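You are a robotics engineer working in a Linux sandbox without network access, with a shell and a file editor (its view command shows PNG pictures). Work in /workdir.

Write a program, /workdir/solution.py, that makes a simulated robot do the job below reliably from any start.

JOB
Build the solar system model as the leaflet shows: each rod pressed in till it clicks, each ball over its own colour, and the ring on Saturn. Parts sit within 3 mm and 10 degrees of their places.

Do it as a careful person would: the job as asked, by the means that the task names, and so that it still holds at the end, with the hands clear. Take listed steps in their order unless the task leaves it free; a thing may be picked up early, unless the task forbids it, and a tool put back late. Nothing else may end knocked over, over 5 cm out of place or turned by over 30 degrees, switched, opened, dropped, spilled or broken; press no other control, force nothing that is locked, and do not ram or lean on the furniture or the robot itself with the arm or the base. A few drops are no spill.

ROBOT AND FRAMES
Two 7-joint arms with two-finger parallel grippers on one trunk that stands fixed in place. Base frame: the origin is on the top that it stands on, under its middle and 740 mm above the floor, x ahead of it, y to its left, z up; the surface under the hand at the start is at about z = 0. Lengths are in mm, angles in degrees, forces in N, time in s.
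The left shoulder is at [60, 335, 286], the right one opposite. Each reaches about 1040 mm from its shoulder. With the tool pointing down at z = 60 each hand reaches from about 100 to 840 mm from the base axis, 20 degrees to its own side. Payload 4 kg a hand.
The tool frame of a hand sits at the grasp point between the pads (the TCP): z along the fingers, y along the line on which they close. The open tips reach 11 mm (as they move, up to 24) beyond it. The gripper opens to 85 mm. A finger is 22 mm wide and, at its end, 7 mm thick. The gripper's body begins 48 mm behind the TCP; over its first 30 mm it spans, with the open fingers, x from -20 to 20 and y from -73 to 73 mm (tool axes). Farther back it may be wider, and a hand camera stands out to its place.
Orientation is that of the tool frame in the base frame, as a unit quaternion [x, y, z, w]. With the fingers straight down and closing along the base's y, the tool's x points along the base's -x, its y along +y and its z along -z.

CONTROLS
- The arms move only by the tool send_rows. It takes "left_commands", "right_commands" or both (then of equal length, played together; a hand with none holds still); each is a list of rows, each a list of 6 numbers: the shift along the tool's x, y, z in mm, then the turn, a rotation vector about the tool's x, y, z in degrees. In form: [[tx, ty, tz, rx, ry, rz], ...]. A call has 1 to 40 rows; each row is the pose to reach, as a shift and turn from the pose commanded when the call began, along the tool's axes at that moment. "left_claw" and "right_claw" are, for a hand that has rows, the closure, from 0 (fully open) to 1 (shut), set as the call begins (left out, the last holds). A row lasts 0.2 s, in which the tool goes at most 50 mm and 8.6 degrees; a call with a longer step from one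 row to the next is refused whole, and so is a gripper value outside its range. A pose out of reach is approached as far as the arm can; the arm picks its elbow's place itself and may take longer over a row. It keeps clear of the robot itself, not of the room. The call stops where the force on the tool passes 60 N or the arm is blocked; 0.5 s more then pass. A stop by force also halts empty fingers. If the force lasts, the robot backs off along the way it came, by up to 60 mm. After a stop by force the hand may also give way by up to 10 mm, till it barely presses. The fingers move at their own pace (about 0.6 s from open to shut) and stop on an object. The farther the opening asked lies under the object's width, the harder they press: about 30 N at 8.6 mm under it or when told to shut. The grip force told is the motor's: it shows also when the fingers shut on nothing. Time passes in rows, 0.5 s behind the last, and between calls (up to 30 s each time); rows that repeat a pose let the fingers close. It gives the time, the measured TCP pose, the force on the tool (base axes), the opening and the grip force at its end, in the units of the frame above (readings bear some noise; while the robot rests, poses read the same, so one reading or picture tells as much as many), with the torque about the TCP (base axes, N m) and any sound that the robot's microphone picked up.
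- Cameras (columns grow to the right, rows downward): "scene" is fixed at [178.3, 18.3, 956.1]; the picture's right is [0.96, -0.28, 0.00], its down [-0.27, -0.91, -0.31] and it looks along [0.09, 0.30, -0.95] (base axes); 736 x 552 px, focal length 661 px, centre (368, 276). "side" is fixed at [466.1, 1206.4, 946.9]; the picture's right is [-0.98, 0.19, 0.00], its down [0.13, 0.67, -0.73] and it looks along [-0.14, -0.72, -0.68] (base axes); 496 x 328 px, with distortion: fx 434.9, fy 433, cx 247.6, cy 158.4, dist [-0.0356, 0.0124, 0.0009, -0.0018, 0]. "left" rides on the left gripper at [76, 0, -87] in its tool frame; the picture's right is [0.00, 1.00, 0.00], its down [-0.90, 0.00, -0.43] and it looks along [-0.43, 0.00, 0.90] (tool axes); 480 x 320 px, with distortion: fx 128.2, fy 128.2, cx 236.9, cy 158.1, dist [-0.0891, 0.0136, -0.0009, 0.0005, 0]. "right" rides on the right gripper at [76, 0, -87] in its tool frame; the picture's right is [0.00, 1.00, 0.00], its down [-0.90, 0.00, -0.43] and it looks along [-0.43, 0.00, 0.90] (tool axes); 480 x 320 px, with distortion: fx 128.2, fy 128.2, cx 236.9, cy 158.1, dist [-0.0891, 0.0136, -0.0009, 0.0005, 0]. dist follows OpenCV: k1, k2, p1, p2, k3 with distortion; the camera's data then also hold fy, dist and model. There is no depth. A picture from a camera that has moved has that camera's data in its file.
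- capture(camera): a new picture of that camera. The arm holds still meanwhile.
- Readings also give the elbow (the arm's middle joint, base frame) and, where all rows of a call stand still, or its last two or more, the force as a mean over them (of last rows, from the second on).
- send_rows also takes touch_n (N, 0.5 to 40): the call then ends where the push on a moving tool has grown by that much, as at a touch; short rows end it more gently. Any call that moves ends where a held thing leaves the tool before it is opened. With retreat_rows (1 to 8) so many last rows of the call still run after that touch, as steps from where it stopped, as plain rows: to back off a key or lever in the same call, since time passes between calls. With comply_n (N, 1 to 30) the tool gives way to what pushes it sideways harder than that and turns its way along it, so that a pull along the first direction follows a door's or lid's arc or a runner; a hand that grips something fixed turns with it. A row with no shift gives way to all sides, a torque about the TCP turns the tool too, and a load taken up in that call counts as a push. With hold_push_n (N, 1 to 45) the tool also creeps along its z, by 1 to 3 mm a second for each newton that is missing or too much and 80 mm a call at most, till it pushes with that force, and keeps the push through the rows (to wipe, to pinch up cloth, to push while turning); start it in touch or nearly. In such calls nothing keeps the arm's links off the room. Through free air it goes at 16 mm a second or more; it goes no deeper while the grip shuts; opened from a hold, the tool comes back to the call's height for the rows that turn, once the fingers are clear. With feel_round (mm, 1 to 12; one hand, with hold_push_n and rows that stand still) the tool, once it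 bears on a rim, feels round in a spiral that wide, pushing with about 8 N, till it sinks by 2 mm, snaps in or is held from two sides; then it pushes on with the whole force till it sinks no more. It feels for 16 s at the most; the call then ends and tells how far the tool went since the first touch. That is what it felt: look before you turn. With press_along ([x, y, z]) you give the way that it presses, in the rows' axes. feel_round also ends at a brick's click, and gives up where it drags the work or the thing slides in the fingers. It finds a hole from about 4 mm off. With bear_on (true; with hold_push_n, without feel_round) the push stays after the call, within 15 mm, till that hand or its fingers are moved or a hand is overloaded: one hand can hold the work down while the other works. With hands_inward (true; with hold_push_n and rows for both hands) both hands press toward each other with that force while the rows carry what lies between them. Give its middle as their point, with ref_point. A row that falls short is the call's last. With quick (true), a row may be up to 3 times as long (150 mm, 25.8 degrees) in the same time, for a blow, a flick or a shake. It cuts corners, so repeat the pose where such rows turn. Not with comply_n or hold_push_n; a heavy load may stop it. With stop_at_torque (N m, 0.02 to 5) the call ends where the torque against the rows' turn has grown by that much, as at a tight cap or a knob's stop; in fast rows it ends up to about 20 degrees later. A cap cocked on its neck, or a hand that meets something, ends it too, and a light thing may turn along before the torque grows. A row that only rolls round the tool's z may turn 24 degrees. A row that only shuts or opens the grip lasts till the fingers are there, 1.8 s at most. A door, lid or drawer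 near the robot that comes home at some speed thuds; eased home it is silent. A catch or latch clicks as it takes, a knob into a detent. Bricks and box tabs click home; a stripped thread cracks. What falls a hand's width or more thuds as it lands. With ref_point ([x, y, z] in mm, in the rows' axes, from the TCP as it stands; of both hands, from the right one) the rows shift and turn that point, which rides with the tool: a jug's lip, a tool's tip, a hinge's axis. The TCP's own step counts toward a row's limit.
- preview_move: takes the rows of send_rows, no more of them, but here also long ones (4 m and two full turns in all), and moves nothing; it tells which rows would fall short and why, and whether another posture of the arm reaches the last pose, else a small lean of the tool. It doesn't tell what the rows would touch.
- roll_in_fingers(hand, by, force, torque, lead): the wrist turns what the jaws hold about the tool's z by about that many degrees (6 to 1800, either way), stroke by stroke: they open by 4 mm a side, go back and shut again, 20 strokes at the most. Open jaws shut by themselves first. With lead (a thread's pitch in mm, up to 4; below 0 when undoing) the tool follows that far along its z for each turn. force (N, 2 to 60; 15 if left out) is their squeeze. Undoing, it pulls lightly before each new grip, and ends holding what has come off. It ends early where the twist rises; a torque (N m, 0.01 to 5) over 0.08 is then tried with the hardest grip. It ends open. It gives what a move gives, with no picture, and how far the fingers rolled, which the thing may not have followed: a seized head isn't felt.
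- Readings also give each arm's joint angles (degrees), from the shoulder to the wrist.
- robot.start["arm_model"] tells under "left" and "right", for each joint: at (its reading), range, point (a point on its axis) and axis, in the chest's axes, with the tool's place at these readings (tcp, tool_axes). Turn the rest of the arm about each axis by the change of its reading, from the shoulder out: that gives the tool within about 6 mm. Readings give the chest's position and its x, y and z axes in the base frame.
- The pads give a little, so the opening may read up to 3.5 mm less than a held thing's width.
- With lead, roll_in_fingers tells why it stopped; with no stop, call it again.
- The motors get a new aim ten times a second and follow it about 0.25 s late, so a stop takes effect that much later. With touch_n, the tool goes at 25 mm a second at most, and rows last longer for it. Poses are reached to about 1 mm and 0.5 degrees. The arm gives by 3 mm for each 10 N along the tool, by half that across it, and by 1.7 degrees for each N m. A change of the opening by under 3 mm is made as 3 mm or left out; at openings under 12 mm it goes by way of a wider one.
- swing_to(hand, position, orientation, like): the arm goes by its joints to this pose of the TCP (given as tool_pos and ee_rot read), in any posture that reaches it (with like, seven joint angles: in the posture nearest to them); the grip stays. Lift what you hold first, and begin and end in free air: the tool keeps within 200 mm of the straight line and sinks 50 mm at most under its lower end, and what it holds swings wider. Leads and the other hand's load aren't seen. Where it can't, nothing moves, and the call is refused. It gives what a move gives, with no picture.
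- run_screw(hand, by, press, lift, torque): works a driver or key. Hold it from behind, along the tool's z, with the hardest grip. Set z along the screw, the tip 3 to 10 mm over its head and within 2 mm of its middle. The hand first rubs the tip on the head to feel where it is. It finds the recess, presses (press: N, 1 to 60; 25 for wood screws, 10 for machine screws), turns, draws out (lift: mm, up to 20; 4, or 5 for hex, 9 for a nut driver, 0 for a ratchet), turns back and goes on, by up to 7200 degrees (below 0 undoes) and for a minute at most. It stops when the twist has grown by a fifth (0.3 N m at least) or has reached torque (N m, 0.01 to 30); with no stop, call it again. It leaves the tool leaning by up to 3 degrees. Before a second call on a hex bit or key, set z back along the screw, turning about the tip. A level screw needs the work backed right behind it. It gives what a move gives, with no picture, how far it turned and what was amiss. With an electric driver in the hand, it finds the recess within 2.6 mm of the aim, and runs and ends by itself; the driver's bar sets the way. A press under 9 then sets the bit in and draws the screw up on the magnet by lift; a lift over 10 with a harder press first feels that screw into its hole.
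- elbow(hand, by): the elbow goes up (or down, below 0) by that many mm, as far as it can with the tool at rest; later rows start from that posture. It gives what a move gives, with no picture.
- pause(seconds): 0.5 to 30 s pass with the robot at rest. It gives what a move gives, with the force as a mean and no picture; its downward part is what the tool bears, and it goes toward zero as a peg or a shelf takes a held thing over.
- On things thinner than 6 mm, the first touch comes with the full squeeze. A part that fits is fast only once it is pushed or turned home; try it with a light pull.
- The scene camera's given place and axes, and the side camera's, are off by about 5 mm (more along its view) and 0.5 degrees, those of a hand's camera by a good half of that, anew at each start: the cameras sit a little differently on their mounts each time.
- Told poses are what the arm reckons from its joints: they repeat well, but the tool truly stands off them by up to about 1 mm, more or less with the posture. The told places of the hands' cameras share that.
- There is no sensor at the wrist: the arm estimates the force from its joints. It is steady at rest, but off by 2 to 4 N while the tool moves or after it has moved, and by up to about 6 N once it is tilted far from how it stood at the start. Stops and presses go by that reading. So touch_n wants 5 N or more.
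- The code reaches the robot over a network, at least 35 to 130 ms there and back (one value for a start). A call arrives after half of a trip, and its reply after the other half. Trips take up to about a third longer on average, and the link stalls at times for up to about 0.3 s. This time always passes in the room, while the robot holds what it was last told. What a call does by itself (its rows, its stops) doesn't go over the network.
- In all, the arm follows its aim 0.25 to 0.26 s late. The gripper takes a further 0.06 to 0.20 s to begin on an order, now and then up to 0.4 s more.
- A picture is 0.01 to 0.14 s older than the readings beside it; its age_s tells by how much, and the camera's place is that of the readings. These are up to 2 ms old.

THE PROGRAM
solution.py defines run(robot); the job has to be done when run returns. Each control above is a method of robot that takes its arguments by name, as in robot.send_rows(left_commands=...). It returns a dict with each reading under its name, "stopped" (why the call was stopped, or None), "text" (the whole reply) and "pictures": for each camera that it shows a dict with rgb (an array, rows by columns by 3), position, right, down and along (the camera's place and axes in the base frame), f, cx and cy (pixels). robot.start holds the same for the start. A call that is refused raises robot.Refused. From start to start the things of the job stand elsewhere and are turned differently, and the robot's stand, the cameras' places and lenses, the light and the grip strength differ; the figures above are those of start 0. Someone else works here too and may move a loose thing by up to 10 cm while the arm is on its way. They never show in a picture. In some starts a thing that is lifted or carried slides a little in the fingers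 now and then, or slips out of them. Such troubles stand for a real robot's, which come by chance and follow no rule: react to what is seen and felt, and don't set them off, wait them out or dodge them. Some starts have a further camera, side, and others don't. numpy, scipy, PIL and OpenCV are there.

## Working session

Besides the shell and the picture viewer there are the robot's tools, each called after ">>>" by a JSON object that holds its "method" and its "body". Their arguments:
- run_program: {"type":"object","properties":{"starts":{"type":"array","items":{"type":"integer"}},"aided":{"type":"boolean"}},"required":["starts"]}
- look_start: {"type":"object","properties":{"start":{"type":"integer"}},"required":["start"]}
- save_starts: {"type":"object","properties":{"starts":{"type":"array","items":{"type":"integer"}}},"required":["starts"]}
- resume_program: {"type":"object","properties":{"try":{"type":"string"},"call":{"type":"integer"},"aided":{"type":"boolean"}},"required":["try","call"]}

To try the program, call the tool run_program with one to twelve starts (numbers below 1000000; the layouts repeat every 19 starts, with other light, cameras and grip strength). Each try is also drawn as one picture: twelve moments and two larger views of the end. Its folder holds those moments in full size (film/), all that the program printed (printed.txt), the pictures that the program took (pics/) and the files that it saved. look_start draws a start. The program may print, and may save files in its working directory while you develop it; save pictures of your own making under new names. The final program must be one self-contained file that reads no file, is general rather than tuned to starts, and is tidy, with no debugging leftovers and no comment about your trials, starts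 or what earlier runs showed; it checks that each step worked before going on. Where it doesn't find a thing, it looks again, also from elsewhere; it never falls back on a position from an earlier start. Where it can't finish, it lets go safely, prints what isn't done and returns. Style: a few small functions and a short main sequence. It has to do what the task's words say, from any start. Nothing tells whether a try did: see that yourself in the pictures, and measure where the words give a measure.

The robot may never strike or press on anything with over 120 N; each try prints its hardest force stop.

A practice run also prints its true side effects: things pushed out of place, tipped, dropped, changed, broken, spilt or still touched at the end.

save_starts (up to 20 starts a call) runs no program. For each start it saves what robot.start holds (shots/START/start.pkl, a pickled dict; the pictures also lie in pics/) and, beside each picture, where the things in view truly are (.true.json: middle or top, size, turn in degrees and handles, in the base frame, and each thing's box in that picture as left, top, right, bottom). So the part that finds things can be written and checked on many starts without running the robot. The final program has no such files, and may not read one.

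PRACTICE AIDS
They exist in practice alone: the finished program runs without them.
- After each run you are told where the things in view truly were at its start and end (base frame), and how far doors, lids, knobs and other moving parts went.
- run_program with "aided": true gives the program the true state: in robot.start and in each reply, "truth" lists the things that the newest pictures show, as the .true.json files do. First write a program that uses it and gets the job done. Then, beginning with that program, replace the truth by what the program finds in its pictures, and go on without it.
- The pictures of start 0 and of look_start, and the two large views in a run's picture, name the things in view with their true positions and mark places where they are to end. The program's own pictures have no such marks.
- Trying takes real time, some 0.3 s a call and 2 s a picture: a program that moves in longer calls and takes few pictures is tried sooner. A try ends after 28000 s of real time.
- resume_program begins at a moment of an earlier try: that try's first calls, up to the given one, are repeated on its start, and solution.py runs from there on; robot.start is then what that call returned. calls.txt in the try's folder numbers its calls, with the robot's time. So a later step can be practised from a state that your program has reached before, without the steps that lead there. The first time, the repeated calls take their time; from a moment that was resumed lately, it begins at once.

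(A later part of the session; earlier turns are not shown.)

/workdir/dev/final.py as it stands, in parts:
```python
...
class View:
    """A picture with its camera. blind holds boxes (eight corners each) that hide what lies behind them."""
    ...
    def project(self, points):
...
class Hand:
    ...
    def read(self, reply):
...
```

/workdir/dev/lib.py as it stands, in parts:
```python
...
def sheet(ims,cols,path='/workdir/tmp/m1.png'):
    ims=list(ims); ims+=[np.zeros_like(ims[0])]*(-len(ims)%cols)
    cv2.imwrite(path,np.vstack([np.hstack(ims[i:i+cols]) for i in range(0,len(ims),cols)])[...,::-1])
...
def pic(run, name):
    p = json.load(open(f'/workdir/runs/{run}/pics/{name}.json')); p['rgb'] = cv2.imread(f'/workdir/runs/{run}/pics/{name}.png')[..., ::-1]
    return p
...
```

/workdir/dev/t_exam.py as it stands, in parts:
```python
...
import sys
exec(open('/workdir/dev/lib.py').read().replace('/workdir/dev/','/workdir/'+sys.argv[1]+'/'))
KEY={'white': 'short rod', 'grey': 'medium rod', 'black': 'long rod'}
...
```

>>> {"method": "run_program", "body": {"starts": [301,302,303,304,305,306,307,308,309,310,311,312]}}

```text
start 301: the program ran to its end; ended at 1134 s after 617 calls; force stops 0; side effects: none; picture: runs/043_start301/film.png
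truly, at the start (base frame, mm): orbit disc middle [319.0, 324.0, 12.0], turned -132.0 degrees; sun ball middle [217.0, 139.0, 39.0], turned -135.0 degrees; mercury ball middle [86.0, 178.0, 23.0], turned -145.0 degrees; venus ball middle [-5.0, 158.0, 25.0], turned -148.0 degrees; earth ball middle [166.0, 88.0, 26.0], turned -135.0 degrees; mars ball middle [113.0, 224.0, 24.0], turned -130.0 degrees; jupiter ball middle [115.0, 37.0, 35.0], turned -135.0 degrees; saturn ball middle [55.0, 98.0, 30.0], turned -135.0 degrees; uranus ball middle [157.0, 199.0, 28.0], turned -135.0 degrees; neptune ball middle [46.0, 209.0, 28.0], turned -135.0 degrees; planet ring middle [562.0, 433.0, 17.0], turned 134.0 degrees; long rod middle [460.0, 467.0, 57.0], turned 135.0 degrees; medium rod middle [417.0, 509.0, 46.0], turned 135.0 degrees; medium rod middle [453.0, 544.0, 46.0], turned 135.0 degrees; medium rod middle [488.0, 580.0, 46.0], turned 135.0 degrees; short rod middle [375.0, 552.0, 35.0], turned 135.0 degrees
truly, at the end (base frame, mm): orbit disc middle [319.0, 324.0, 12.0], turned -132.0 degrees; sun ball middle [318.0, 324.0, 118.0], turned 150.0 degrees; mercury ball middle [293.0, 376.0, 87.0], turned 162.0 degrees; venus ball middle [300.0, 262.0, 86.0], turned 85.0 degrees; earth ball middle [389.0, 341.0, 86.0], turned -97.0 degrees; mars ball middle [240.0, 310.0, 64.0], turned -175.0 degrees; jupiter ball middle [380.0, 261.0, 114.0], turned 120.0 degrees; saturn ball middle [354.0, 413.0, 108.0], turned 75.0 degrees; uranus ball middle [224.0, 366.0, 64.0], turned -165.0 degrees; neptune ball middle [239.0, 246.0, 64.0], turned -105.0 degrees; planet ring middle [355.0, 414.0, 108.0], turned 141.0 degrees; long rod middle [354.0, 413.0, 60.0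], turned 134.0 degrees; medium rod middle [389.0, 340.0, 49.0], turned 135.0 degrees; medium rod middle [300.0, 261.0, 49.0], turned 37.0 degrees; medium rod middle [293.0, 376.0, 49.0], turned 60.0 degrees; short rod middle [239.0, 245.0, 38.0], turned 2.0 degrees
The model is built.

start 302: the program ran to its end; ended at 1270 s after 668 calls; force stops 0; side effects: none; picture: runs/043_start302/film.png
truly, at the start (base frame, mm): orbit disc middle [346.0, 364.0, 12.0], turned -137.0 degrees; sun ball middle [217.0, 139.0, 39.0], turned -135.0 degrees; mercury ball middle [85.0, 169.0, 23.0], turned -135.0 degrees; venus ball middle [19.0, 164.0, 25.0], turned -132.0 degrees; earth ball middle [166.0, 88.0, 26.0], turned -135.0 degrees; mars ball middle [93.0, 245.0, 24.0], turned -130.0 degrees; jupiter ball middle [115.0, 37.0, 35.0], turned -135.0 degrees; saturn ball middle [55.0, 98.0, 30.0], turned -135.0 degrees; uranus ball middle [157.0, 199.0, 28.0], turned -135.0 degrees; neptune ball middle [46.0, 209.0, 28.0], turned -135.0 degrees; planet ring middle [562.0, 435.0, 17.0], turned 135.0 degrees; long rod middle [460.0, 467.0, 57.0], turned 135.0 degrees; medium rod middle [417.0, 509.0, 46.0], turned 135.0 degrees; medium rod middle [453.0, 544.0, 46.0], turned 135.0 degrees; medium rod middle [488.0, 580.0, 46.0], turned 135.0 degrees; short rod middle [375.0, 552.0, 35.0], turned 135.0 degrees
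truly, at the end (base frame, mm): orbit disc middle [345.0, 364.0, 12.0], turned -137.0 degrees; sun ball middle [345.0, 364.0, 118.0], turned 142.0 degrees; mercury ball middle [325.0, 418.0, 87.0], turned 172.0 degrees; venus ball middle [321.0, 304.0, 86.0], turned 85.0 degrees; earth ball middle [417.0, 374.0, 86.0], turned -113.0 degrees; mars ball middle [266.0, 357.0, 64.0], turned -153.0 degrees; jupiter ball middle [401.0, 295.0, 114.0], turned 105.0 degrees; saturn ball middle [389.0, 449.0, 108.0], turned 83.0 degrees; uranus ball middle [255.0, 415.0, 64.0], turned 143.0 degrees; neptune ball middle [259.0, 294.0, 64.0], turned 120.0 degrees; planet ring middle [390.0, 449.0, 108.0], turned 149.0 degrees; long rod middle [389.0, 449.0, 60.0], turned 142.0 degrees; medium rod middle [417.0, 374.0, 49.0], turned 142.0 degrees; medium rod middle [321.0, 303.0, 49.0], turned 45.0 degrees; medium rod middle [325.0, 418.0, 49.0], turned -179.0 degrees; long rod middle [401.0, 295.0, 60.0], turned 105.0 degrees
The model is built.

start 303: the program ran to its end; ended at 1191 s after 606 calls; force stops 0; side effects: none; picture: runs/043_start303/film.png
truly, at the start (base frame, mm): orbit disc middle [340.0, 334.0, 12.0], turned -121.0 degrees; sun ball middle [217.0, 139.0, 39.0], turned -135.0 degrees; mercury ball middle [119.0, 116.0, 23.0], turned -161.0 degrees; venus ball middle [5.0, 180.0, 25.0], turned -127.0 degrees; earth ball middle [166.0, 88.0, 26.0], turned -135.0 degrees; mars ball middle [96.0, 240.0, 24.0], turned -124.0 degrees; jupiter ball middle [115.0, 37.0, 35.0], turned -135.0 degrees; saturn ball middle [55.0, 98.0, 30.0], turned -135.0 degrees; uranus ball middle [157.0, 199.0, 28.0], turned -135.0 degrees; neptune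 ball middle [46.0, 209.0, 28.0], turned -135.0 degrees; planet ring middle [560.0, 435.0, 17.0], turned 120.0 degrees; long rod middle [460.0, 467.0, 57.0], turned 135.0 degrees; medium rod middle [417.0, 509.0, 46.0], turned 135.0 degrees; medium rod middle [453.0, 544.0, 46.0], turned 135.0 degrees; medium rod middle [488.0, 580.0, 46.0], turned 135.0 degrees; short rod middle [375.0, 552.0, 35.0], turned 135.0 degrees
truly, at the end (base frame, mm): orbit disc middle [340.0, 334.0, 12.0], turned -121.0 degrees; sun ball middle [340.0, 334.0, 118.0], turned 105.0 degrees; mercury ball middle [305.0, 380.0, 87.0], turned 162.0 degrees; venus ball middle [334.0, 269.0, 86.0], turned 82.0 degrees; earth ball middle [406.0, 363.0, 86.0], turned -97.0 degrees; mars ball middle [265.0, 305.0, 64.0], turned -124.0 degrees; jupiter ball middle [412.0, 284.0, 114.0], turned 105.0 degrees; saturn ball middle [358.0, 428.0, 108.0], turned 75.0 degrees; uranus ball middle [239.0, 357.0, 64.0], turned 157.0 degrees; neptune ball middle [276.0, 242.0, 64.0], turned 106.0 degrees; planet ring middle [358.0, 428.0, 108.0], turned 134.0 degrees; long rod middle [358.0, 428.0, 60.0], turned 135.0 degrees; medium rod middle [406.0, 363.0, 49.0], turned 135.0 degrees; medium rod middle [334.0, 269.0, 49.0], turned 30.0 degrees; medium rod middle [305.0, 380.0, 49.0], turned 177.0 degrees; short rod middle [276.0, 242.0, 38.0], turned 112.0 degrees
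The model is built.

start 304: the program ran to its end; ended at 1298 s after 677 calls; force stops 0; side effects: none; picture: runs/043_start304/film.png
truly, at the start (base frame, mm): orbit disc middle [341.0, 312.0, 12.0], turned -143.0 degrees; sun ball middle [217.0, 139.0, 39.0], turned -135.0 degrees; mercury ball middle [109.0, 181.0, 23.0], turned -119.0 degrees; venus ball middle [19.0, 153.0, 25.0], turned -133.0 degrees; earth ball middle [166.0, 88.0, 26.0], turned -135.0 degrees; mars ball middle [97.0, 259.0, 24.0], turned -144.0 degrees; jupiter ball middle [115.0, 37.0, 35.0], turned -135.0 degrees; saturn ball middle [55.0, 98.0, 30.0], turned -135.0 degrees; uranus ball middle [157.0, 199.0, 28.0], turned -135.0 degrees; neptune ball middle [46.0, 209.0, 28.0], turned -135.0 degrees; planet ring middle [562.0, 435.0, 17.0], turned 135.0 degrees; long rod middle [460.0, 467.0, 57.0], turned 135.0 degrees; medium rod middle [417.0, 509.0, 46.0], turned 135.0 degrees; medium rod middle [453.0, 544.0, 46.0], turned 135.0 degrees; medium rod middle [488.0, 580.0, 46.0], turned 135.0 degrees; short rod middle [375.0, 552.0, 35.0], turned 135.0 degrees
truly, at the end (base frame, mm): orbit disc middle [341.0, 312.0, 12.0], turned -143.0 degrees; sun ball middle [341.0, 312.0, 118.0], turned 150.0 degrees; mercury ball middle [326.0, 368.0, 87.0], turned -156.0 degrees; venus ball middle [310.0, 255.0, 86.0], turned 167.0 degrees; earth ball middle [413.0, 314.0, 86.0], turned 68.0 degrees; mars ball middle [261.0, 314.0, 64.0], turned -174.0 degrees; jupiter ball middle [388.0, 238.0, 114.0], turned 90.0 degrees; saturn ball middle [542.0, 400.0, 18.0], turned 91.0 degrees; uranus ball middle [256.0, 372.0, 64.0], turned -82.0 degrees; neptune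 ball middle [247.0, 252.0, 64.0], turned -120.0 degrees; planet ring middle [393.0, 393.0, 27.0], turned 154.0 degrees; long rod middle [394.0, 392.0, 60.0], turned 127.0 degrees; medium rod middle [413.0, 314.0, 49.0], turned 135.0 degrees; medium rod middle [310.0, 255.0, 49.0], turned 37.0 degrees; medium rod middle [326.0, 368.0, 49.0], turned 48.0 degrees; short rod middle [247.0, 251.0, 38.0], turned 28.0 degrees
saturn ball: it slipped out of the fingers
The model is built.

start 305: the program ran to its end; ended at 1157 s after 597 calls; force stops 0; side effects: none; picture: runs/043_start305/film.png
truly, at the start (base frame, mm): orbit disc middle [338.0, 302.0, 12.0], turned -123.0 degrees; sun ball middle [217.0, 139.0, 39.0], turned -135.0 degrees; mercury ball middle [103.0, 181.0, 23.0], turned -145.0 degrees; venus ball middle [10.0, 162.0, 25.0], turned -127.0 degrees; earth ball middle [166.0, 88.0, 26.0], turned -135.0 degrees; mars ball middle [110.0, 241.0, 24.0], turned -126.0 degrees; jupiter ball middle [115.0, 37.0, 35.0], turned -135.0 degrees; saturn ball middle [55.0, 98.0, 30.0], turned -135.0 degrees; uranus ball middle [157.0, 199.0, 28.0], turned -135.0 degrees; neptune ball middle [46.0, 209.0, 28.0], turned -135.0 degrees; planet ring middle [560.0, 434.0, 17.0], turned 132.0 degrees; long rod middle [460.0, 467.0, 57.0], turned 135.0 degrees; medium rod middle [417.0, 509.0, 46.0], turned 135.0 degrees; medium rod middle [453.0, 544.0, 46.0], turned 135.0 degrees; medium rod middle [488.0, 580.0, 46.0], turned 135.0 degrees; short rod middle [375.0, 552.0, 35.0], turned 135.0 degrees
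truly, at the end (base frame, mm): orbit disc middle [338.0, 302.0, 12.0], turned -123.0 degrees; sun ball middle [338.0, 302.0, 118.0], turned -75.0 degrees; mercury ball middle [305.0, 349.0, 87.0], turned -167.0 degrees; venus ball middle [329.0, 238.0, 86.0], turned 90.0 degrees; earth ball middle [404.0, 329.0, 86.0], turned 83.0 degrees; mars ball middle [262.0, 276.0, 64.0], turned -133.0 degrees; jupiter ball middle [408.0, 249.0, 114.0], turned 92.0 degrees; saturn ball middle [359.0, 396.0, 108.0], turned 81.0 degrees; uranus ball middle [237.0, 329.0, 64.0], turned 158.0 degrees; neptune ball middle [270.0, 212.0, 64.0], turned 90.0 degrees; planet ring middle [359.0, 395.0, 108.0], turned 147.0 degrees; long rod middle [359.0, 395.0, 60.0], turned 135.0 degrees; medium rod middle [404.0, 329.0, 49.0], turned 135.0 degrees; medium rod middle [329.0, 237.0, 49.0], turned 22.0 degrees; medium rod middle [304.0, 349.0, 49.0], turned 52.0 degrees; short rod middle [271.0, 212.0, 38.0], turned 105.0 degrees
The model is built.

start 306: the simulator could not run this start; take another

start 307: the program ran to its end; ended at 1153 s after 630 calls; force stops 0; side effects: none; picture: runs/043_start307/film.png
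truly, at the start (base frame, mm): orbit disc middle [346.0, 306.0, 12.0], turned -122.0 degrees; sun ball middle [217.0, 139.0, 39.0], turned -135.0 degrees; mercury ball middle [84.0, 158.0, 23.0], turned -114.0 degrees; venus ball middle [25.0, 164.0, 25.0], turned -135.0 degrees; earth ball middle [166.0, 88.0, 26.0], turned -135.0 degrees; mars ball middle [103.0, 233.0, 24.0], turned -127.0 degrees; jupiter ball middle [115.0, 37.0, 35.0], turned -135.0 degrees; saturn ball middle [55.0, 98.0, 30.0], turned -135.0 degrees; uranus ball middle [157.0, 199.0, 28.0], turned -135.0 degrees; neptune ball middle [46.0, 209.0, 28.0], turned -135.0 degrees; planet ring middle [565.0, 433.0, 17.0], turned 141.0 degrees; long rod middle [460.0, 467.0, 57.0], turned 135.0 degrees; medium rod middle [417.0, 509.0, 46.0], turned 135.0 degrees; medium rod middle [453.0, 544.0, 46.0], turned 135.0 degrees; medium rod middle [488.0, 580.0, 46.0], turned 135.0 degrees; short rod middle [375.0, 552.0, 35.0], turned 135.0 degrees
truly, at the end (base frame, mm): orbit disc middle [346.0, 306.0, 12.0], turned -122.0 degrees; sun ball middle [346.0, 306.0, 118.0], turned 127.0 degrees; mercury ball middle [311.0, 353.0, 87.0], turned -159.0 degrees; venus ball middle [338.0, 241.0, 86.0], turned 120.0 degrees; earth ball middle [412.0, 335.0, 86.0], turned -98.0 degrees; mars ball middle [271.0, 278.0, 64.0], turned -134.0 degrees; jupiter ball middle [417.0, 255.0, 114.0], turned 113.0 degrees; saturn ball middle [365.0, 400.0, 108.0], turned 75.0 degrees; uranus ball middle [245.0, 331.0, 64.0], turned 165.0 degrees; neptune ball middle [280.0, 215.0, 64.0], turned 120.0 degrees; planet ring middle [366.0, 399.0, 108.0], turned 163.0 degrees; long rod middle [365.0, 400.0, 60.0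], turned 134.0 degrees; medium rod middle [412.0, 335.0, 49.0], turned 135.0 degrees; medium rod middle [338.0, 241.0, 49.0], turned 120.0 degrees; medium rod middle [311.0, 353.0, 49.0], turned 59.0 degrees; short rod middle [280.0, 215.0, 38.0], turned 105.0 degrees
The model is built.

start 308: the program ran to its end; ended at 1443 s after 746 calls; force stops 0; side effects: none; picture: runs/043_start308/film.png
truly, at the start (base frame, mm): orbit disc middle [342.0, 324.0, 12.0], turned -130.0 degrees; sun ball middle [217.0, 139.0, 39.0], turned -135.0 degrees; mercury ball middle [132.0, 124.0, 23.0], turned -135.0 degrees; venus ball middle [8.0, 167.0, 25.0], turned -111.0 degrees; earth ball middle [166.0, 88.0, 26.0], turned -135.0 degrees; mars ball middle [115.0, 236.0, 24.0], turned -144.0 degrees; jupiter ball middle [115.0, 37.0, 35.0], turned -135.0 degrees; saturn ball middle [55.0, 98.0, 30.0], turned -135.0 degrees; uranus ball middle [157.0, 199.0, 28.0], turned -135.0 degrees; neptune ball middle [46.0, 209.0, 28.0], turned -135.0 degrees; planet ring middle [562.0, 435.0, 17.0], turned 135.0 degrees; long rod middle [460.0, 467.0, 57.0], turned 135.0 degrees; medium rod middle [417.0, 509.0, 46.0], turned 135.0 degrees; medium rod middle [453.0, 544.0, 46.0], turned 135.0 degrees; medium rod middle [488.0, 580.0, 46.0], turned 135.0 degrees; short rod middle [375.0, 552.0, 35.0], turned 135.0 degrees
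truly, at the end (base frame, mm): orbit disc middle [342.0, 324.0, 12.0], turned -130.0 degrees; sun ball middle [342.0, 324.0, 118.0], turned 105.0 degrees; mercury ball middle [314.0, 374.0, 87.0], turned 157.0 degrees; venus ball middle [326.0, 261.0, 86.0], turned 167.0 degrees; earth ball middle [411.0, 343.0, 86.0], turned -45.0 degrees; mars ball middle [264.0, 306.0, 64.0], turned -175.0 degrees; jupiter ball middle [406.0, 263.0, 114.0], turned 90.0 degrees; saturn ball middle [374.0, 414.0, 108.0], turned 75.0 degrees; uranus ball middle [245.0, 362.0, 64.0], turned 165.0 degrees; neptune ball middle [265.0, 242.0, 64.0], turned 97.0 degrees; planet ring middle [375.0, 414.0, 108.0], turned 142.0 degrees; long rod middle [374.0, 414.0, 60.0], turned 135.0 degrees; medium rod middle [411.0, 343.0, 49.0], turned 135.0 degrees; medium rod middle [325.0, 261.0, 49.0], turned 120.0 degrees; medium rod middle [314.0, 375.0, 49.0], turned 149.0 degrees; short rod middle [265.0, 242.0, 38.0], turned 113.0 degrees
grey rod of mercury: it does not go in
The model is built.

start 309: the program ran to its end; ended at 1158 s after 616 calls; force stops 0; side effects: none; picture: runs/043_start309/film.png
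truly, at the start (base frame, mm): orbit disc middle [326.0, 361.0, 12.0], turned -127.0 degrees; sun ball middle [217.0, 139.0, 39.0], turned -135.0 degrees; mercury ball middle [73.0, 158.0, 23.0], turned -148.0 degrees; venus ball middle [16.0, 136.0, 25.0], turned -137.0 degrees; earth ball middle [166.0, 88.0, 26.0], turned -135.0 degrees; mars ball middle [98.0, 235.0, 24.0], turned -137.0 degrees; jupiter ball middle [115.0, 37.0, 35.0], turned -135.0 degrees; saturn ball middle [55.0, 98.0, 30.0], turned -135.0 degrees; uranus ball middle [157.0, 199.0, 28.0], turned -135.0 degrees; neptune ball middle [46.0, 209.0, 28.0], turned -135.0 degrees; planet ring middle [562.0, 435.0, 17.0], turned 135.0 degrees; long rod middle [460.0, 467.0, 57.0], turned 135.0 degrees; medium rod middle [417.0, 509.0, 46.0], turned 135.0 degrees; medium rod middle [453.0, 544.0, 46.0], turned 135.0 degrees; medium rod middle [488.0, 580.0, 46.0], turned 135.0 degrees; short rod middle [375.0, 552.0, 35.0], turned 135.0 degrees
truly, at the end (base frame, mm): orbit disc middle [326.0, 361.0, 12.0], turned -127.0 degrees; sun ball middle [326.0, 361.0, 118.0], turned 113.0 degrees; mercury ball middle [297.0, 411.0, 87.0], turned 122.0 degrees; venus ball middle [313.0, 298.0, 86.0], turned 141.0 degrees; earth ball middle [395.0, 383.0, 86.0], turned 83.0 degrees; mars ball middle [249.0, 340.0, 64.0], turned -152.0 degrees; jupiter ball middle [393.0, 303.0, 114.0], turned 105.0 degrees; saturn ball middle [354.0, 453.0, 108.0], turned 105.0 degrees; uranus ball middle [228.0, 395.0, 64.0], turned 150.0 degrees; neptune ball middle [254.0, 276.0, 64.0], turned 143.0 degrees; planet ring middle [355.0, 453.0, 108.0], turned 173.0 degrees; long rod middle [354.0, 453.0, 60.0],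 turned 142.0 degrees; medium rod middle [395.0, 383.0, 49.0], turned 143.0 degrees; medium rod middle [313.0, 297.0, 49.0], turned 45.0 degrees; medium rod middle [296.0, 410.0, 49.0], turned 67.0 degrees; short rod middle [253.0, 276.0, 38.0], turned 45.0 degrees
The model is built.

start 310: the program ran to its end; ended at 1207 s after 603 calls; force stops 0; side effects: none; picture: runs/043_start310/film.png
truly, at the start (base frame, mm): orbit disc middle [313.0, 364.0, 12.0], turned -140.0 degrees; sun ball middle [217.0, 139.0, 39.0], turned -135.0 degrees; mercury ball middle [116.0, 170.0, 23.0], turned -120.0 degrees; venus ball middle [11.0, 175.0, 25.0], turned -135.0 degrees; earth ball middle [166.0, 88.0, 26.0], turned -135.0 degrees; mars ball middle [89.0, 233.0, 24.0], turned -120.0 degrees; jupiter ball middle [115.0, 37.0, 35.0], turned -135.0 degrees; saturn ball middle [55.0, 98.0, 30.0], turned -135.0 degrees; uranus ball middle [157.0, 199.0, 28.0], turned -135.0 degrees; neptune ball middle [46.0, 209.0, 28.0], turned -135.0 degrees; planet ring middle [560.0, 439.0, 17.0], turned 135.0 degrees; long rod middle [460.0, 467.0, 57.0], turned 135.0 degrees; medium rod middle [417.0, 509.0, 46.0], turned 135.0 degrees; medium rod middle [453.0, 544.0, 46.0], turned 135.0 degrees; medium rod middle [488.0, 580.0, 46.0], turned 135.0 degrees; short rod middle [375.0, 552.0, 35.0], turned 135.0 degrees
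truly, at the end (base frame, mm): orbit disc middle [313.0, 365.0, 12.0], turned -140.0 degrees; sun ball middle [313.0, 364.0, 118.0], turned 142.0 degrees; mercury ball middle [295.0, 419.0, 87.0], turned 97.0 degrees; venus ball middle [286.0, 305.0, 86.0], turned 79.0 degrees; earth ball middle [385.0, 372.0, 86.0], turned -109.0 degrees; mars ball middle [233.0, 361.0, 64.0], turned -143.0 degrees; jupiter ball middle [365.0, 293.0, 114.0], turned 120.0 degrees; saturn ball middle [361.0, 448.0, 108.0], turned 75.0 degrees; uranus ball middle [225.0, 419.0, 64.0], turned 146.0 degrees; neptune ball middle [223.0, 298.0, 64.0], turned -127.0 degrees; planet ring middle [361.0, 448.0, 108.0], turned 143.0 degrees; long rod middle [360.0, 448.0, 60.0], turned 142.0 degrees; medium rod middle [385.0, 371.0, 49.0], turned 142.0 degrees; medium rod middle [286.0, 305.0, 49.0], turned 33.0 degrees; medium rod middle [295.0, 420.0, 49.0], turned 60.0 degrees; long rod middle [365.0, 294.0, 60.0], turned 105.0 degrees
The model is built.

start 311: the program ran to its end; ended at 1330 s after 669 calls; force stops 0; side effects: none; picture: runs/043_start311/film.png
truly, at the start (base frame, mm): orbit disc middle [332.0, 364.0, 12.0], turned -129.0 degrees; sun ball middle [217.0, 139.0, 39.0], turned -135.0 degrees; mercury ball middle [112.0, 125.0, 23.0], turned -108.0 degrees; venus ball middle [4.0, 182.0, 25.0], turned -141.0 degrees; earth ball middle [166.0, 88.0, 26.0], turned -135.0 degrees; mars ball middle [116.0, 226.0, 24.0], turned -138.0 degrees; jupiter ball middle [115.0, 37.0, 35.0], turned -135.0 degrees; saturn ball middle [55.0, 98.0, 30.0], turned -135.0 degrees; uranus ball middle [157.0, 199.0, 28.0], turned -135.0 degrees; neptune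 ball middle [46.0, 209.0, 28.0], turned -135.0 degrees; planet ring middle [562.0, 435.0, 17.0], turned 135.0 degrees; long rod middle [460.0, 467.0, 57.0], turned 135.0 degrees; medium rod middle [417.0, 509.0, 46.0], turned 135.0 degrees; medium rod middle [453.0, 544.0, 46.0], turned 135.0 degrees; medium rod middle [488.0, 580.0, 46.0], turned 135.0 degrees; short rod middle [375.0, 552.0, 35.0], turned 135.0 degrees
truly, at the end (base frame, mm): orbit disc middle [332.0, 364.0, 12.0], turned -129.0 degrees; sun ball middle [332.0, 365.0, 118.0], turned -38.0 degrees; mercury ball middle [304.0, 415.0, 87.0], turned -145.0 degrees; venus ball middle [316.0, 302.0, 86.0], turned 129.0 degrees; earth ball middle [401.0, 384.0, 86.0], turned 83.0 degrees; mars ball middle [254.0, 347.0, 64.0], turned 177.0 degrees; jupiter ball middle [396.0, 304.0, 114.0], turned 105.0 degrees; saturn ball middle [364.0, 455.0, 108.0], turned 76.0 degrees; uranus ball middle [235.0, 403.0, 64.0], turned 172.0 degrees; neptune ball middle [255.0, 283.0, 64.0], turned 0.0 degrees; planet ring middle [364.0, 456.0, 108.0], turned 143.0 degrees; long rod middle [364.0, 455.0, 60.0], turned 142.0 degrees; medium rod middle [401.0, 384.0, 49.0], turned 144.0 degrees; medium rod middle [304.0, 415.0, 49.0], turned 68.0 degrees; long rod middle [396.0, 304.0, 60.0], turned 105.0 degrees; long rod middle [332.0, 364.0, 60.0], turned 120.0 degrees
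neptune ball: it found no way there; nothing moved
neptune ball: the right hand did not get there (stopped in row 9 (right hand): the arm was blocked (upper arm on something outside); the commanded pose is now the measured one)
neptune ball: the right hand cannot back off
neptune ball: the right hand cannot back off
neptune ball: the right hand cannot back off
The model is built.

start 312: the program ran to its end; ended at 14419 s after 7513 calls; force stops 7, the hardest at 101 N; side effects: none; picture: runs/043_start312/film.png
truly, at the start (base frame, mm): orbit disc middle [322.0, 338.0, 12.0], turned -137.0 degrees; sun ball middle [217.0, 139.0, 39.0], turned -135.0 degrees; mercury ball middle [121.0, 147.0, 23.0], turned -146.0 degrees; venus ball middle [18.0, 162.0, 25.0], turned -130.0 degrees; earth ball middle [166.0, 88.0, 26.0], turned -135.0 degrees; mars ball middle [105.0, 247.0, 24.0], turned -143.0 degrees; jupiter ball middle [115.0, 37.0, 35.0], turned -135.0 degrees; saturn ball middle [55.0, 98.0, 30.0], turned -135.0 degrees; uranus ball middle [157.0, 199.0, 28.0], turned -135.0 degrees; neptune ball middle [46.0, 209.0, 28.0], turned -135.0 degrees; planet ring middle [562.0, 435.0, 17.0], turned 135.0 degrees; long rod middle [460.0, 467.0, 57.0], turned 135.0 degrees; medium rod middle [417.0, 509.0, 46.0], turned 135.0 degrees; medium rod middle [453.0, 544.0, 46.0], turned 135.0 degrees; medium rod middle [488.0, 580.0, 46.0], turned 135.0 degrees; short rod middle [375.0, 552.0, 35.0], turned 135.0 degrees
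truly, at the end (base frame, mm): orbit disc middle [227.0, 389.0, 12.0], turned -142.0 degrees; sun ball middle [227.0, 389.0, 118.0], turned 148.0 degrees; mercury ball middle [211.0, 445.0, 87.0], turned 146.0 degrees; venus ball middle [197.0, 331.0, 86.0], turned -155.0 degrees; earth ball middle [298.0, 393.0, 86.0], turned -67.0 degrees; mars ball middle [105.0, 247.0, 24.0], turned -143.0 degrees; jupiter ball middle [275.0, 316.0, 114.0], turned 125.0 degrees; saturn ball middle [277.0, 470.0, 108.0], turned 86.0 degrees; uranus ball middle [141.0, 447.0, 64.0], turned -28.0 degrees; neptune ball middle [46.0, 209.0, 28.0], turned -135.0 degrees; planet ring middle [277.0, 471.0, 108.0], turned -149.0 degrees; long rod middle [278.0, 470.0, 60.0], turned 155.0 degrees; medium rod middle [299.0, 393.0, 49.0], turned 65.0 degrees; medium rod middle [197.0, 331.0, 49.0], turned -24.0 degrees; medium rod middle [211.0, 445.0, 49.0], turned 103.0 degrees; short rod middle [488.0, 580.0, 35.0], turned 112.0 degrees
getting ready: the disc moved while it was measured
white rod of neptune: it did not go home
white rod of neptune: no hand can get at it
white rod of neptune: it did not go home
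white rod of neptune: it did not go home
white rod of neptune: it did not go home
white rod of neptune: the fingers did not close on it
white rod of mars: it did not go home
white rod of mars: it did not go home
white rod of mars: it did not go home
white rod of mars: it did not go home
white rod of mars: it did not go home
white rod of mars: it did not click, so it is tried the other way up
white rod of neptune: it is not where it was thought to be
white rod of neptune: it could not be taken upright
white rod of neptune: it could not be taken upright
white rod of neptune: it could not be taken upright
white rod of neptune: it could not be taken upright
white rod of neptune: it could not be taken upright
white rod of mars: it did not go home
white rod of mars: it did not go home
white rod of mars: it did not click, so it is tried the other way up
white rod of mars: the fingers did not close on it
white rod of mars: it did not go home
white rod of mars: it did not go home
white rod of neptune: it could not be taken upright
white rod of neptune: it could not be taken upright
white rod of neptune: it could not be taken upright
white rod of neptune: it could not be taken upright
white rod of neptune: it could not be taken upright
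white rod of neptune: it could not be taken upright
white rod of mars: it did not go home
white rod of mars: it did not go home
white rod of mars: it did not go home
white rod of mars: it did not go home
white rod of mars: it did not go home
white rod of mars: it did not click, so it is tried the other way up
white rod of neptune: it could not be taken upright
white rod of neptune: it could not be taken upright
white rod of neptune: it could not be taken upright
white rod of neptune: it could not be taken upright
white rod of neptune: it could not be taken upright
white rod of neptune: it could not be taken upright
white rod of mars: it could not be taken upright
white rod of mars: it could not be taken upright
white rod of mars: it could not be taken upright
white rod of mars: it could not be taken upright
white rod of mars: it could not be taken upright
white rod of mars: it could not be taken upright
Not done: white rod of neptune, white rod of mars, neptune ball, mars ball
```

```bash
cd /workdir; ls runs/043_start304; ls runs/043_start304/pics/*.png | xargs -n1 basename | sed 's/.png//' | sort -n | tail -48 | tr '\n' ' '
```

```text
calls.txt
film
film.png
pics
printed.txt
solution.py
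491_right 494_right 508_right 513_right 519_right 521_right 524_right 536_right 541_right 547_right 551_right 555_right 565_right 570_right 576_right 578_right 590_scene 591_scene 594_right 598_right 603_right 606_right 610_right 613_right 618_right 622_right 626_right 638_right 644_right 650_right 652_right 654_right 666_right 671_right 676_right 680_right 683_right 694_right 699_right 704_left 706_left 708_left 718_left 723_left 726_scene 727_scene 728_scene 729_scene 
```

View /workdir/runs/043_start304/film.png

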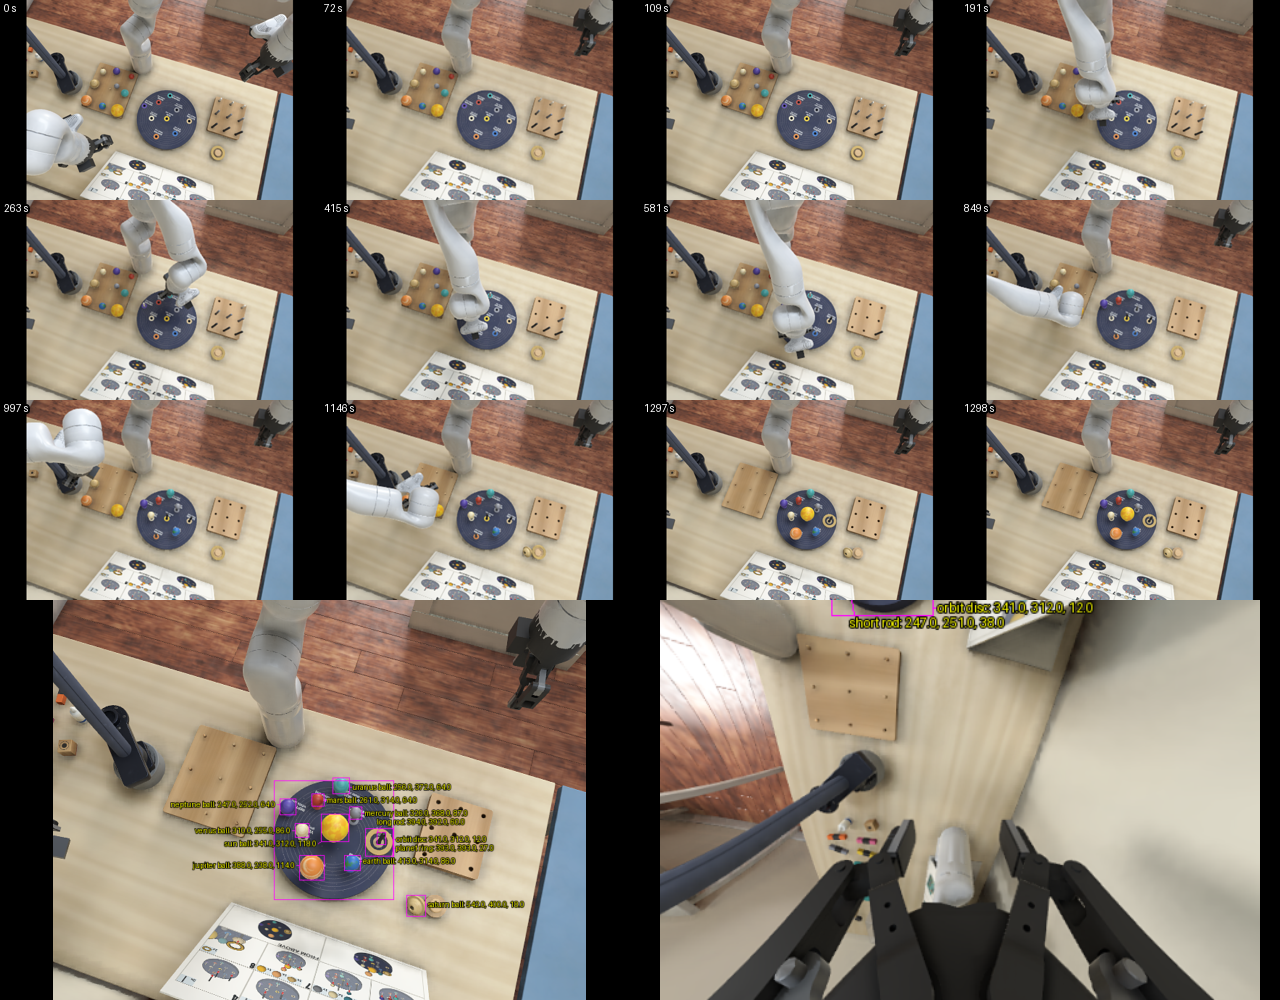

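```bash
cd /workdir && cat > tmp/a.py <<'E'
exec(open('/workdir/dev/lib.py').read())
run='043_start304'; ims=[]
for n in '578_right 591_scene 594_right 598_right 603_right 610_right 618_right 622_right 626_right 718_left 723_left 727_scene'.split():
    p=pic(run,n); v=View(p); c=np.int32(v.project(np.array([394,392,90.]))); im=cv2.copyMakeBorder(np.ascontiguousarray(p['rgb']),300,300,300,300,0); x,y=np.clip(c,-200,600)+300
    im=cv2.resize(im[y-70:y+70,x-70:x+70],(350,350),interpolation=cv2.INTER_CUBIC); cv2.putText(im,n,(3,14),0,.5,(255,0,255),1); ims.append(im)
sheet(ims,4)
E
python3 tmp/a.py; ls -l --time-style=full-iso runs/043_*/printed.txt | awk '{print $7,$9}' | cut -c1-8,19-
```

```text
12:15:34 runs/043_start301/printed.txt
12:17:26 runs/043_start302/printed.txt
12:16:28 runs/043_start303/printed.txt
12:18:11 runs/043_start304/printed.txt
12:16:14 runs/043_start305/printed.txt
12:16:18 runs/043_start307/printed.txt
12:20:10 runs/043_start308/printed.txt
12:15:25 runs/043_start309/printed.txt
12:17:21 runs/043_start310/printed.txt
12:17:53 runs/043_start311/printed.txt
15:58:57 runs/043_start312/printed.txt
```

View /workdir/tmp/m1.png

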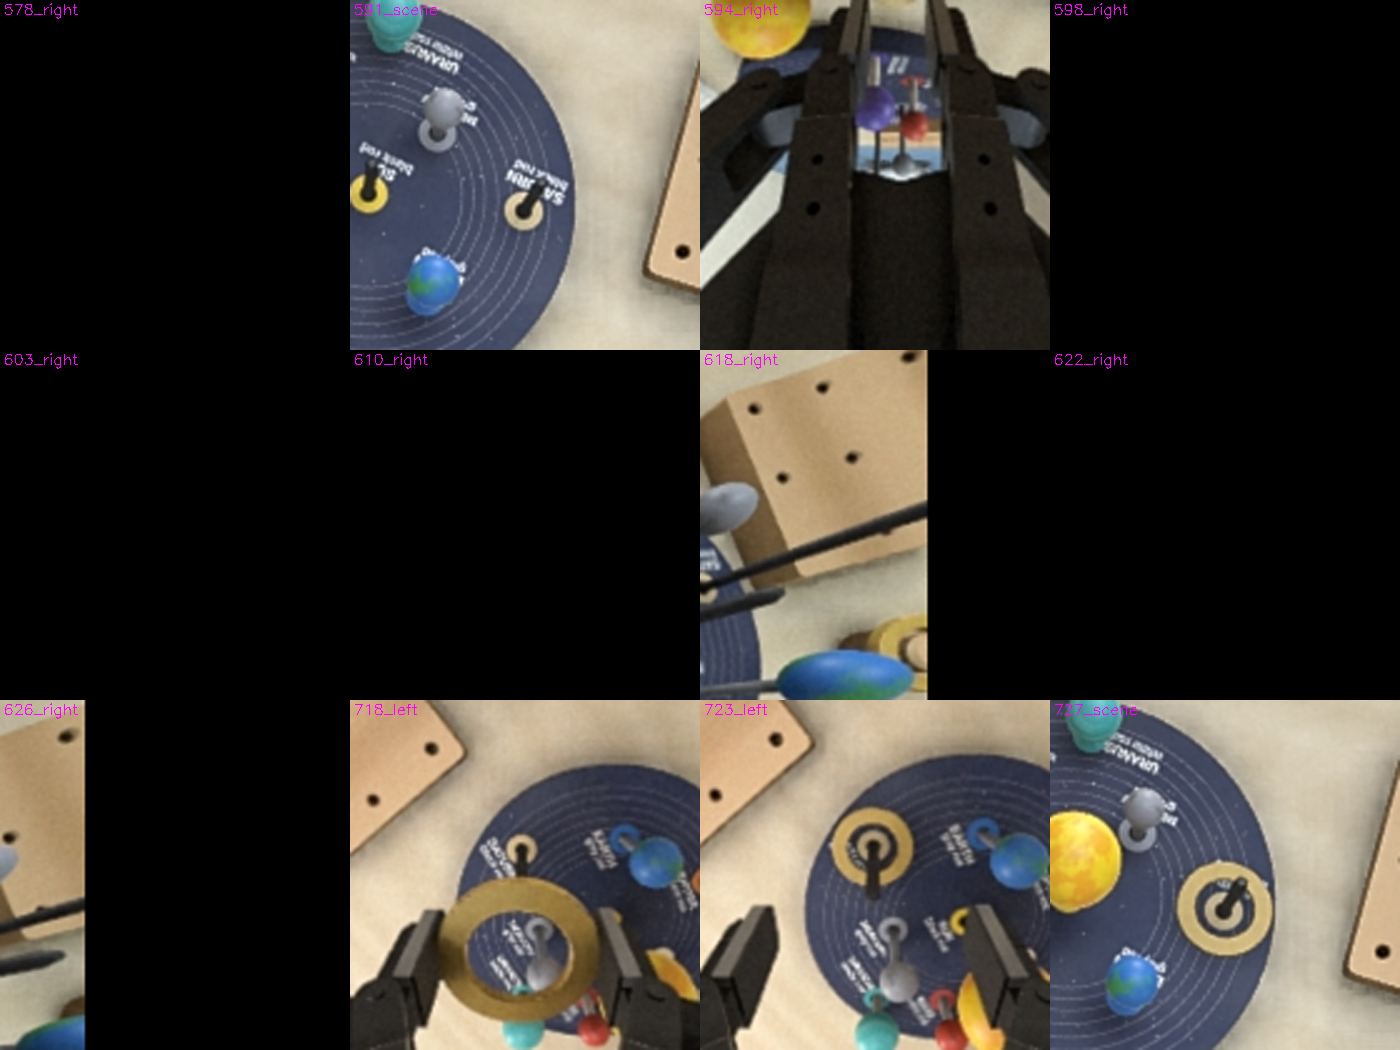

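```bash
cd /workdir && cat > tmp/a.py <<'E'
exec(open('/workdir/dev/lib.py').read())
run='043_start304'; ims=[]
for n in '594_right 598_right 603_right 606_right 610_right 613_right 626_right 638_right 644_right'.split():
    p=pic(run,n); im=cv2.resize(np.ascontiguousarray(p['rgb'])[60:260,120:360],None,fx=2,fy=2,interpolation=cv2.INTER_CUBIC); cv2.putText(im,n,(3,14),0,.5,(255,0,255),1); ims.append(im)
sheet(ims,3)
E
python3 tmp/a.py
```

```text
(no output)
```

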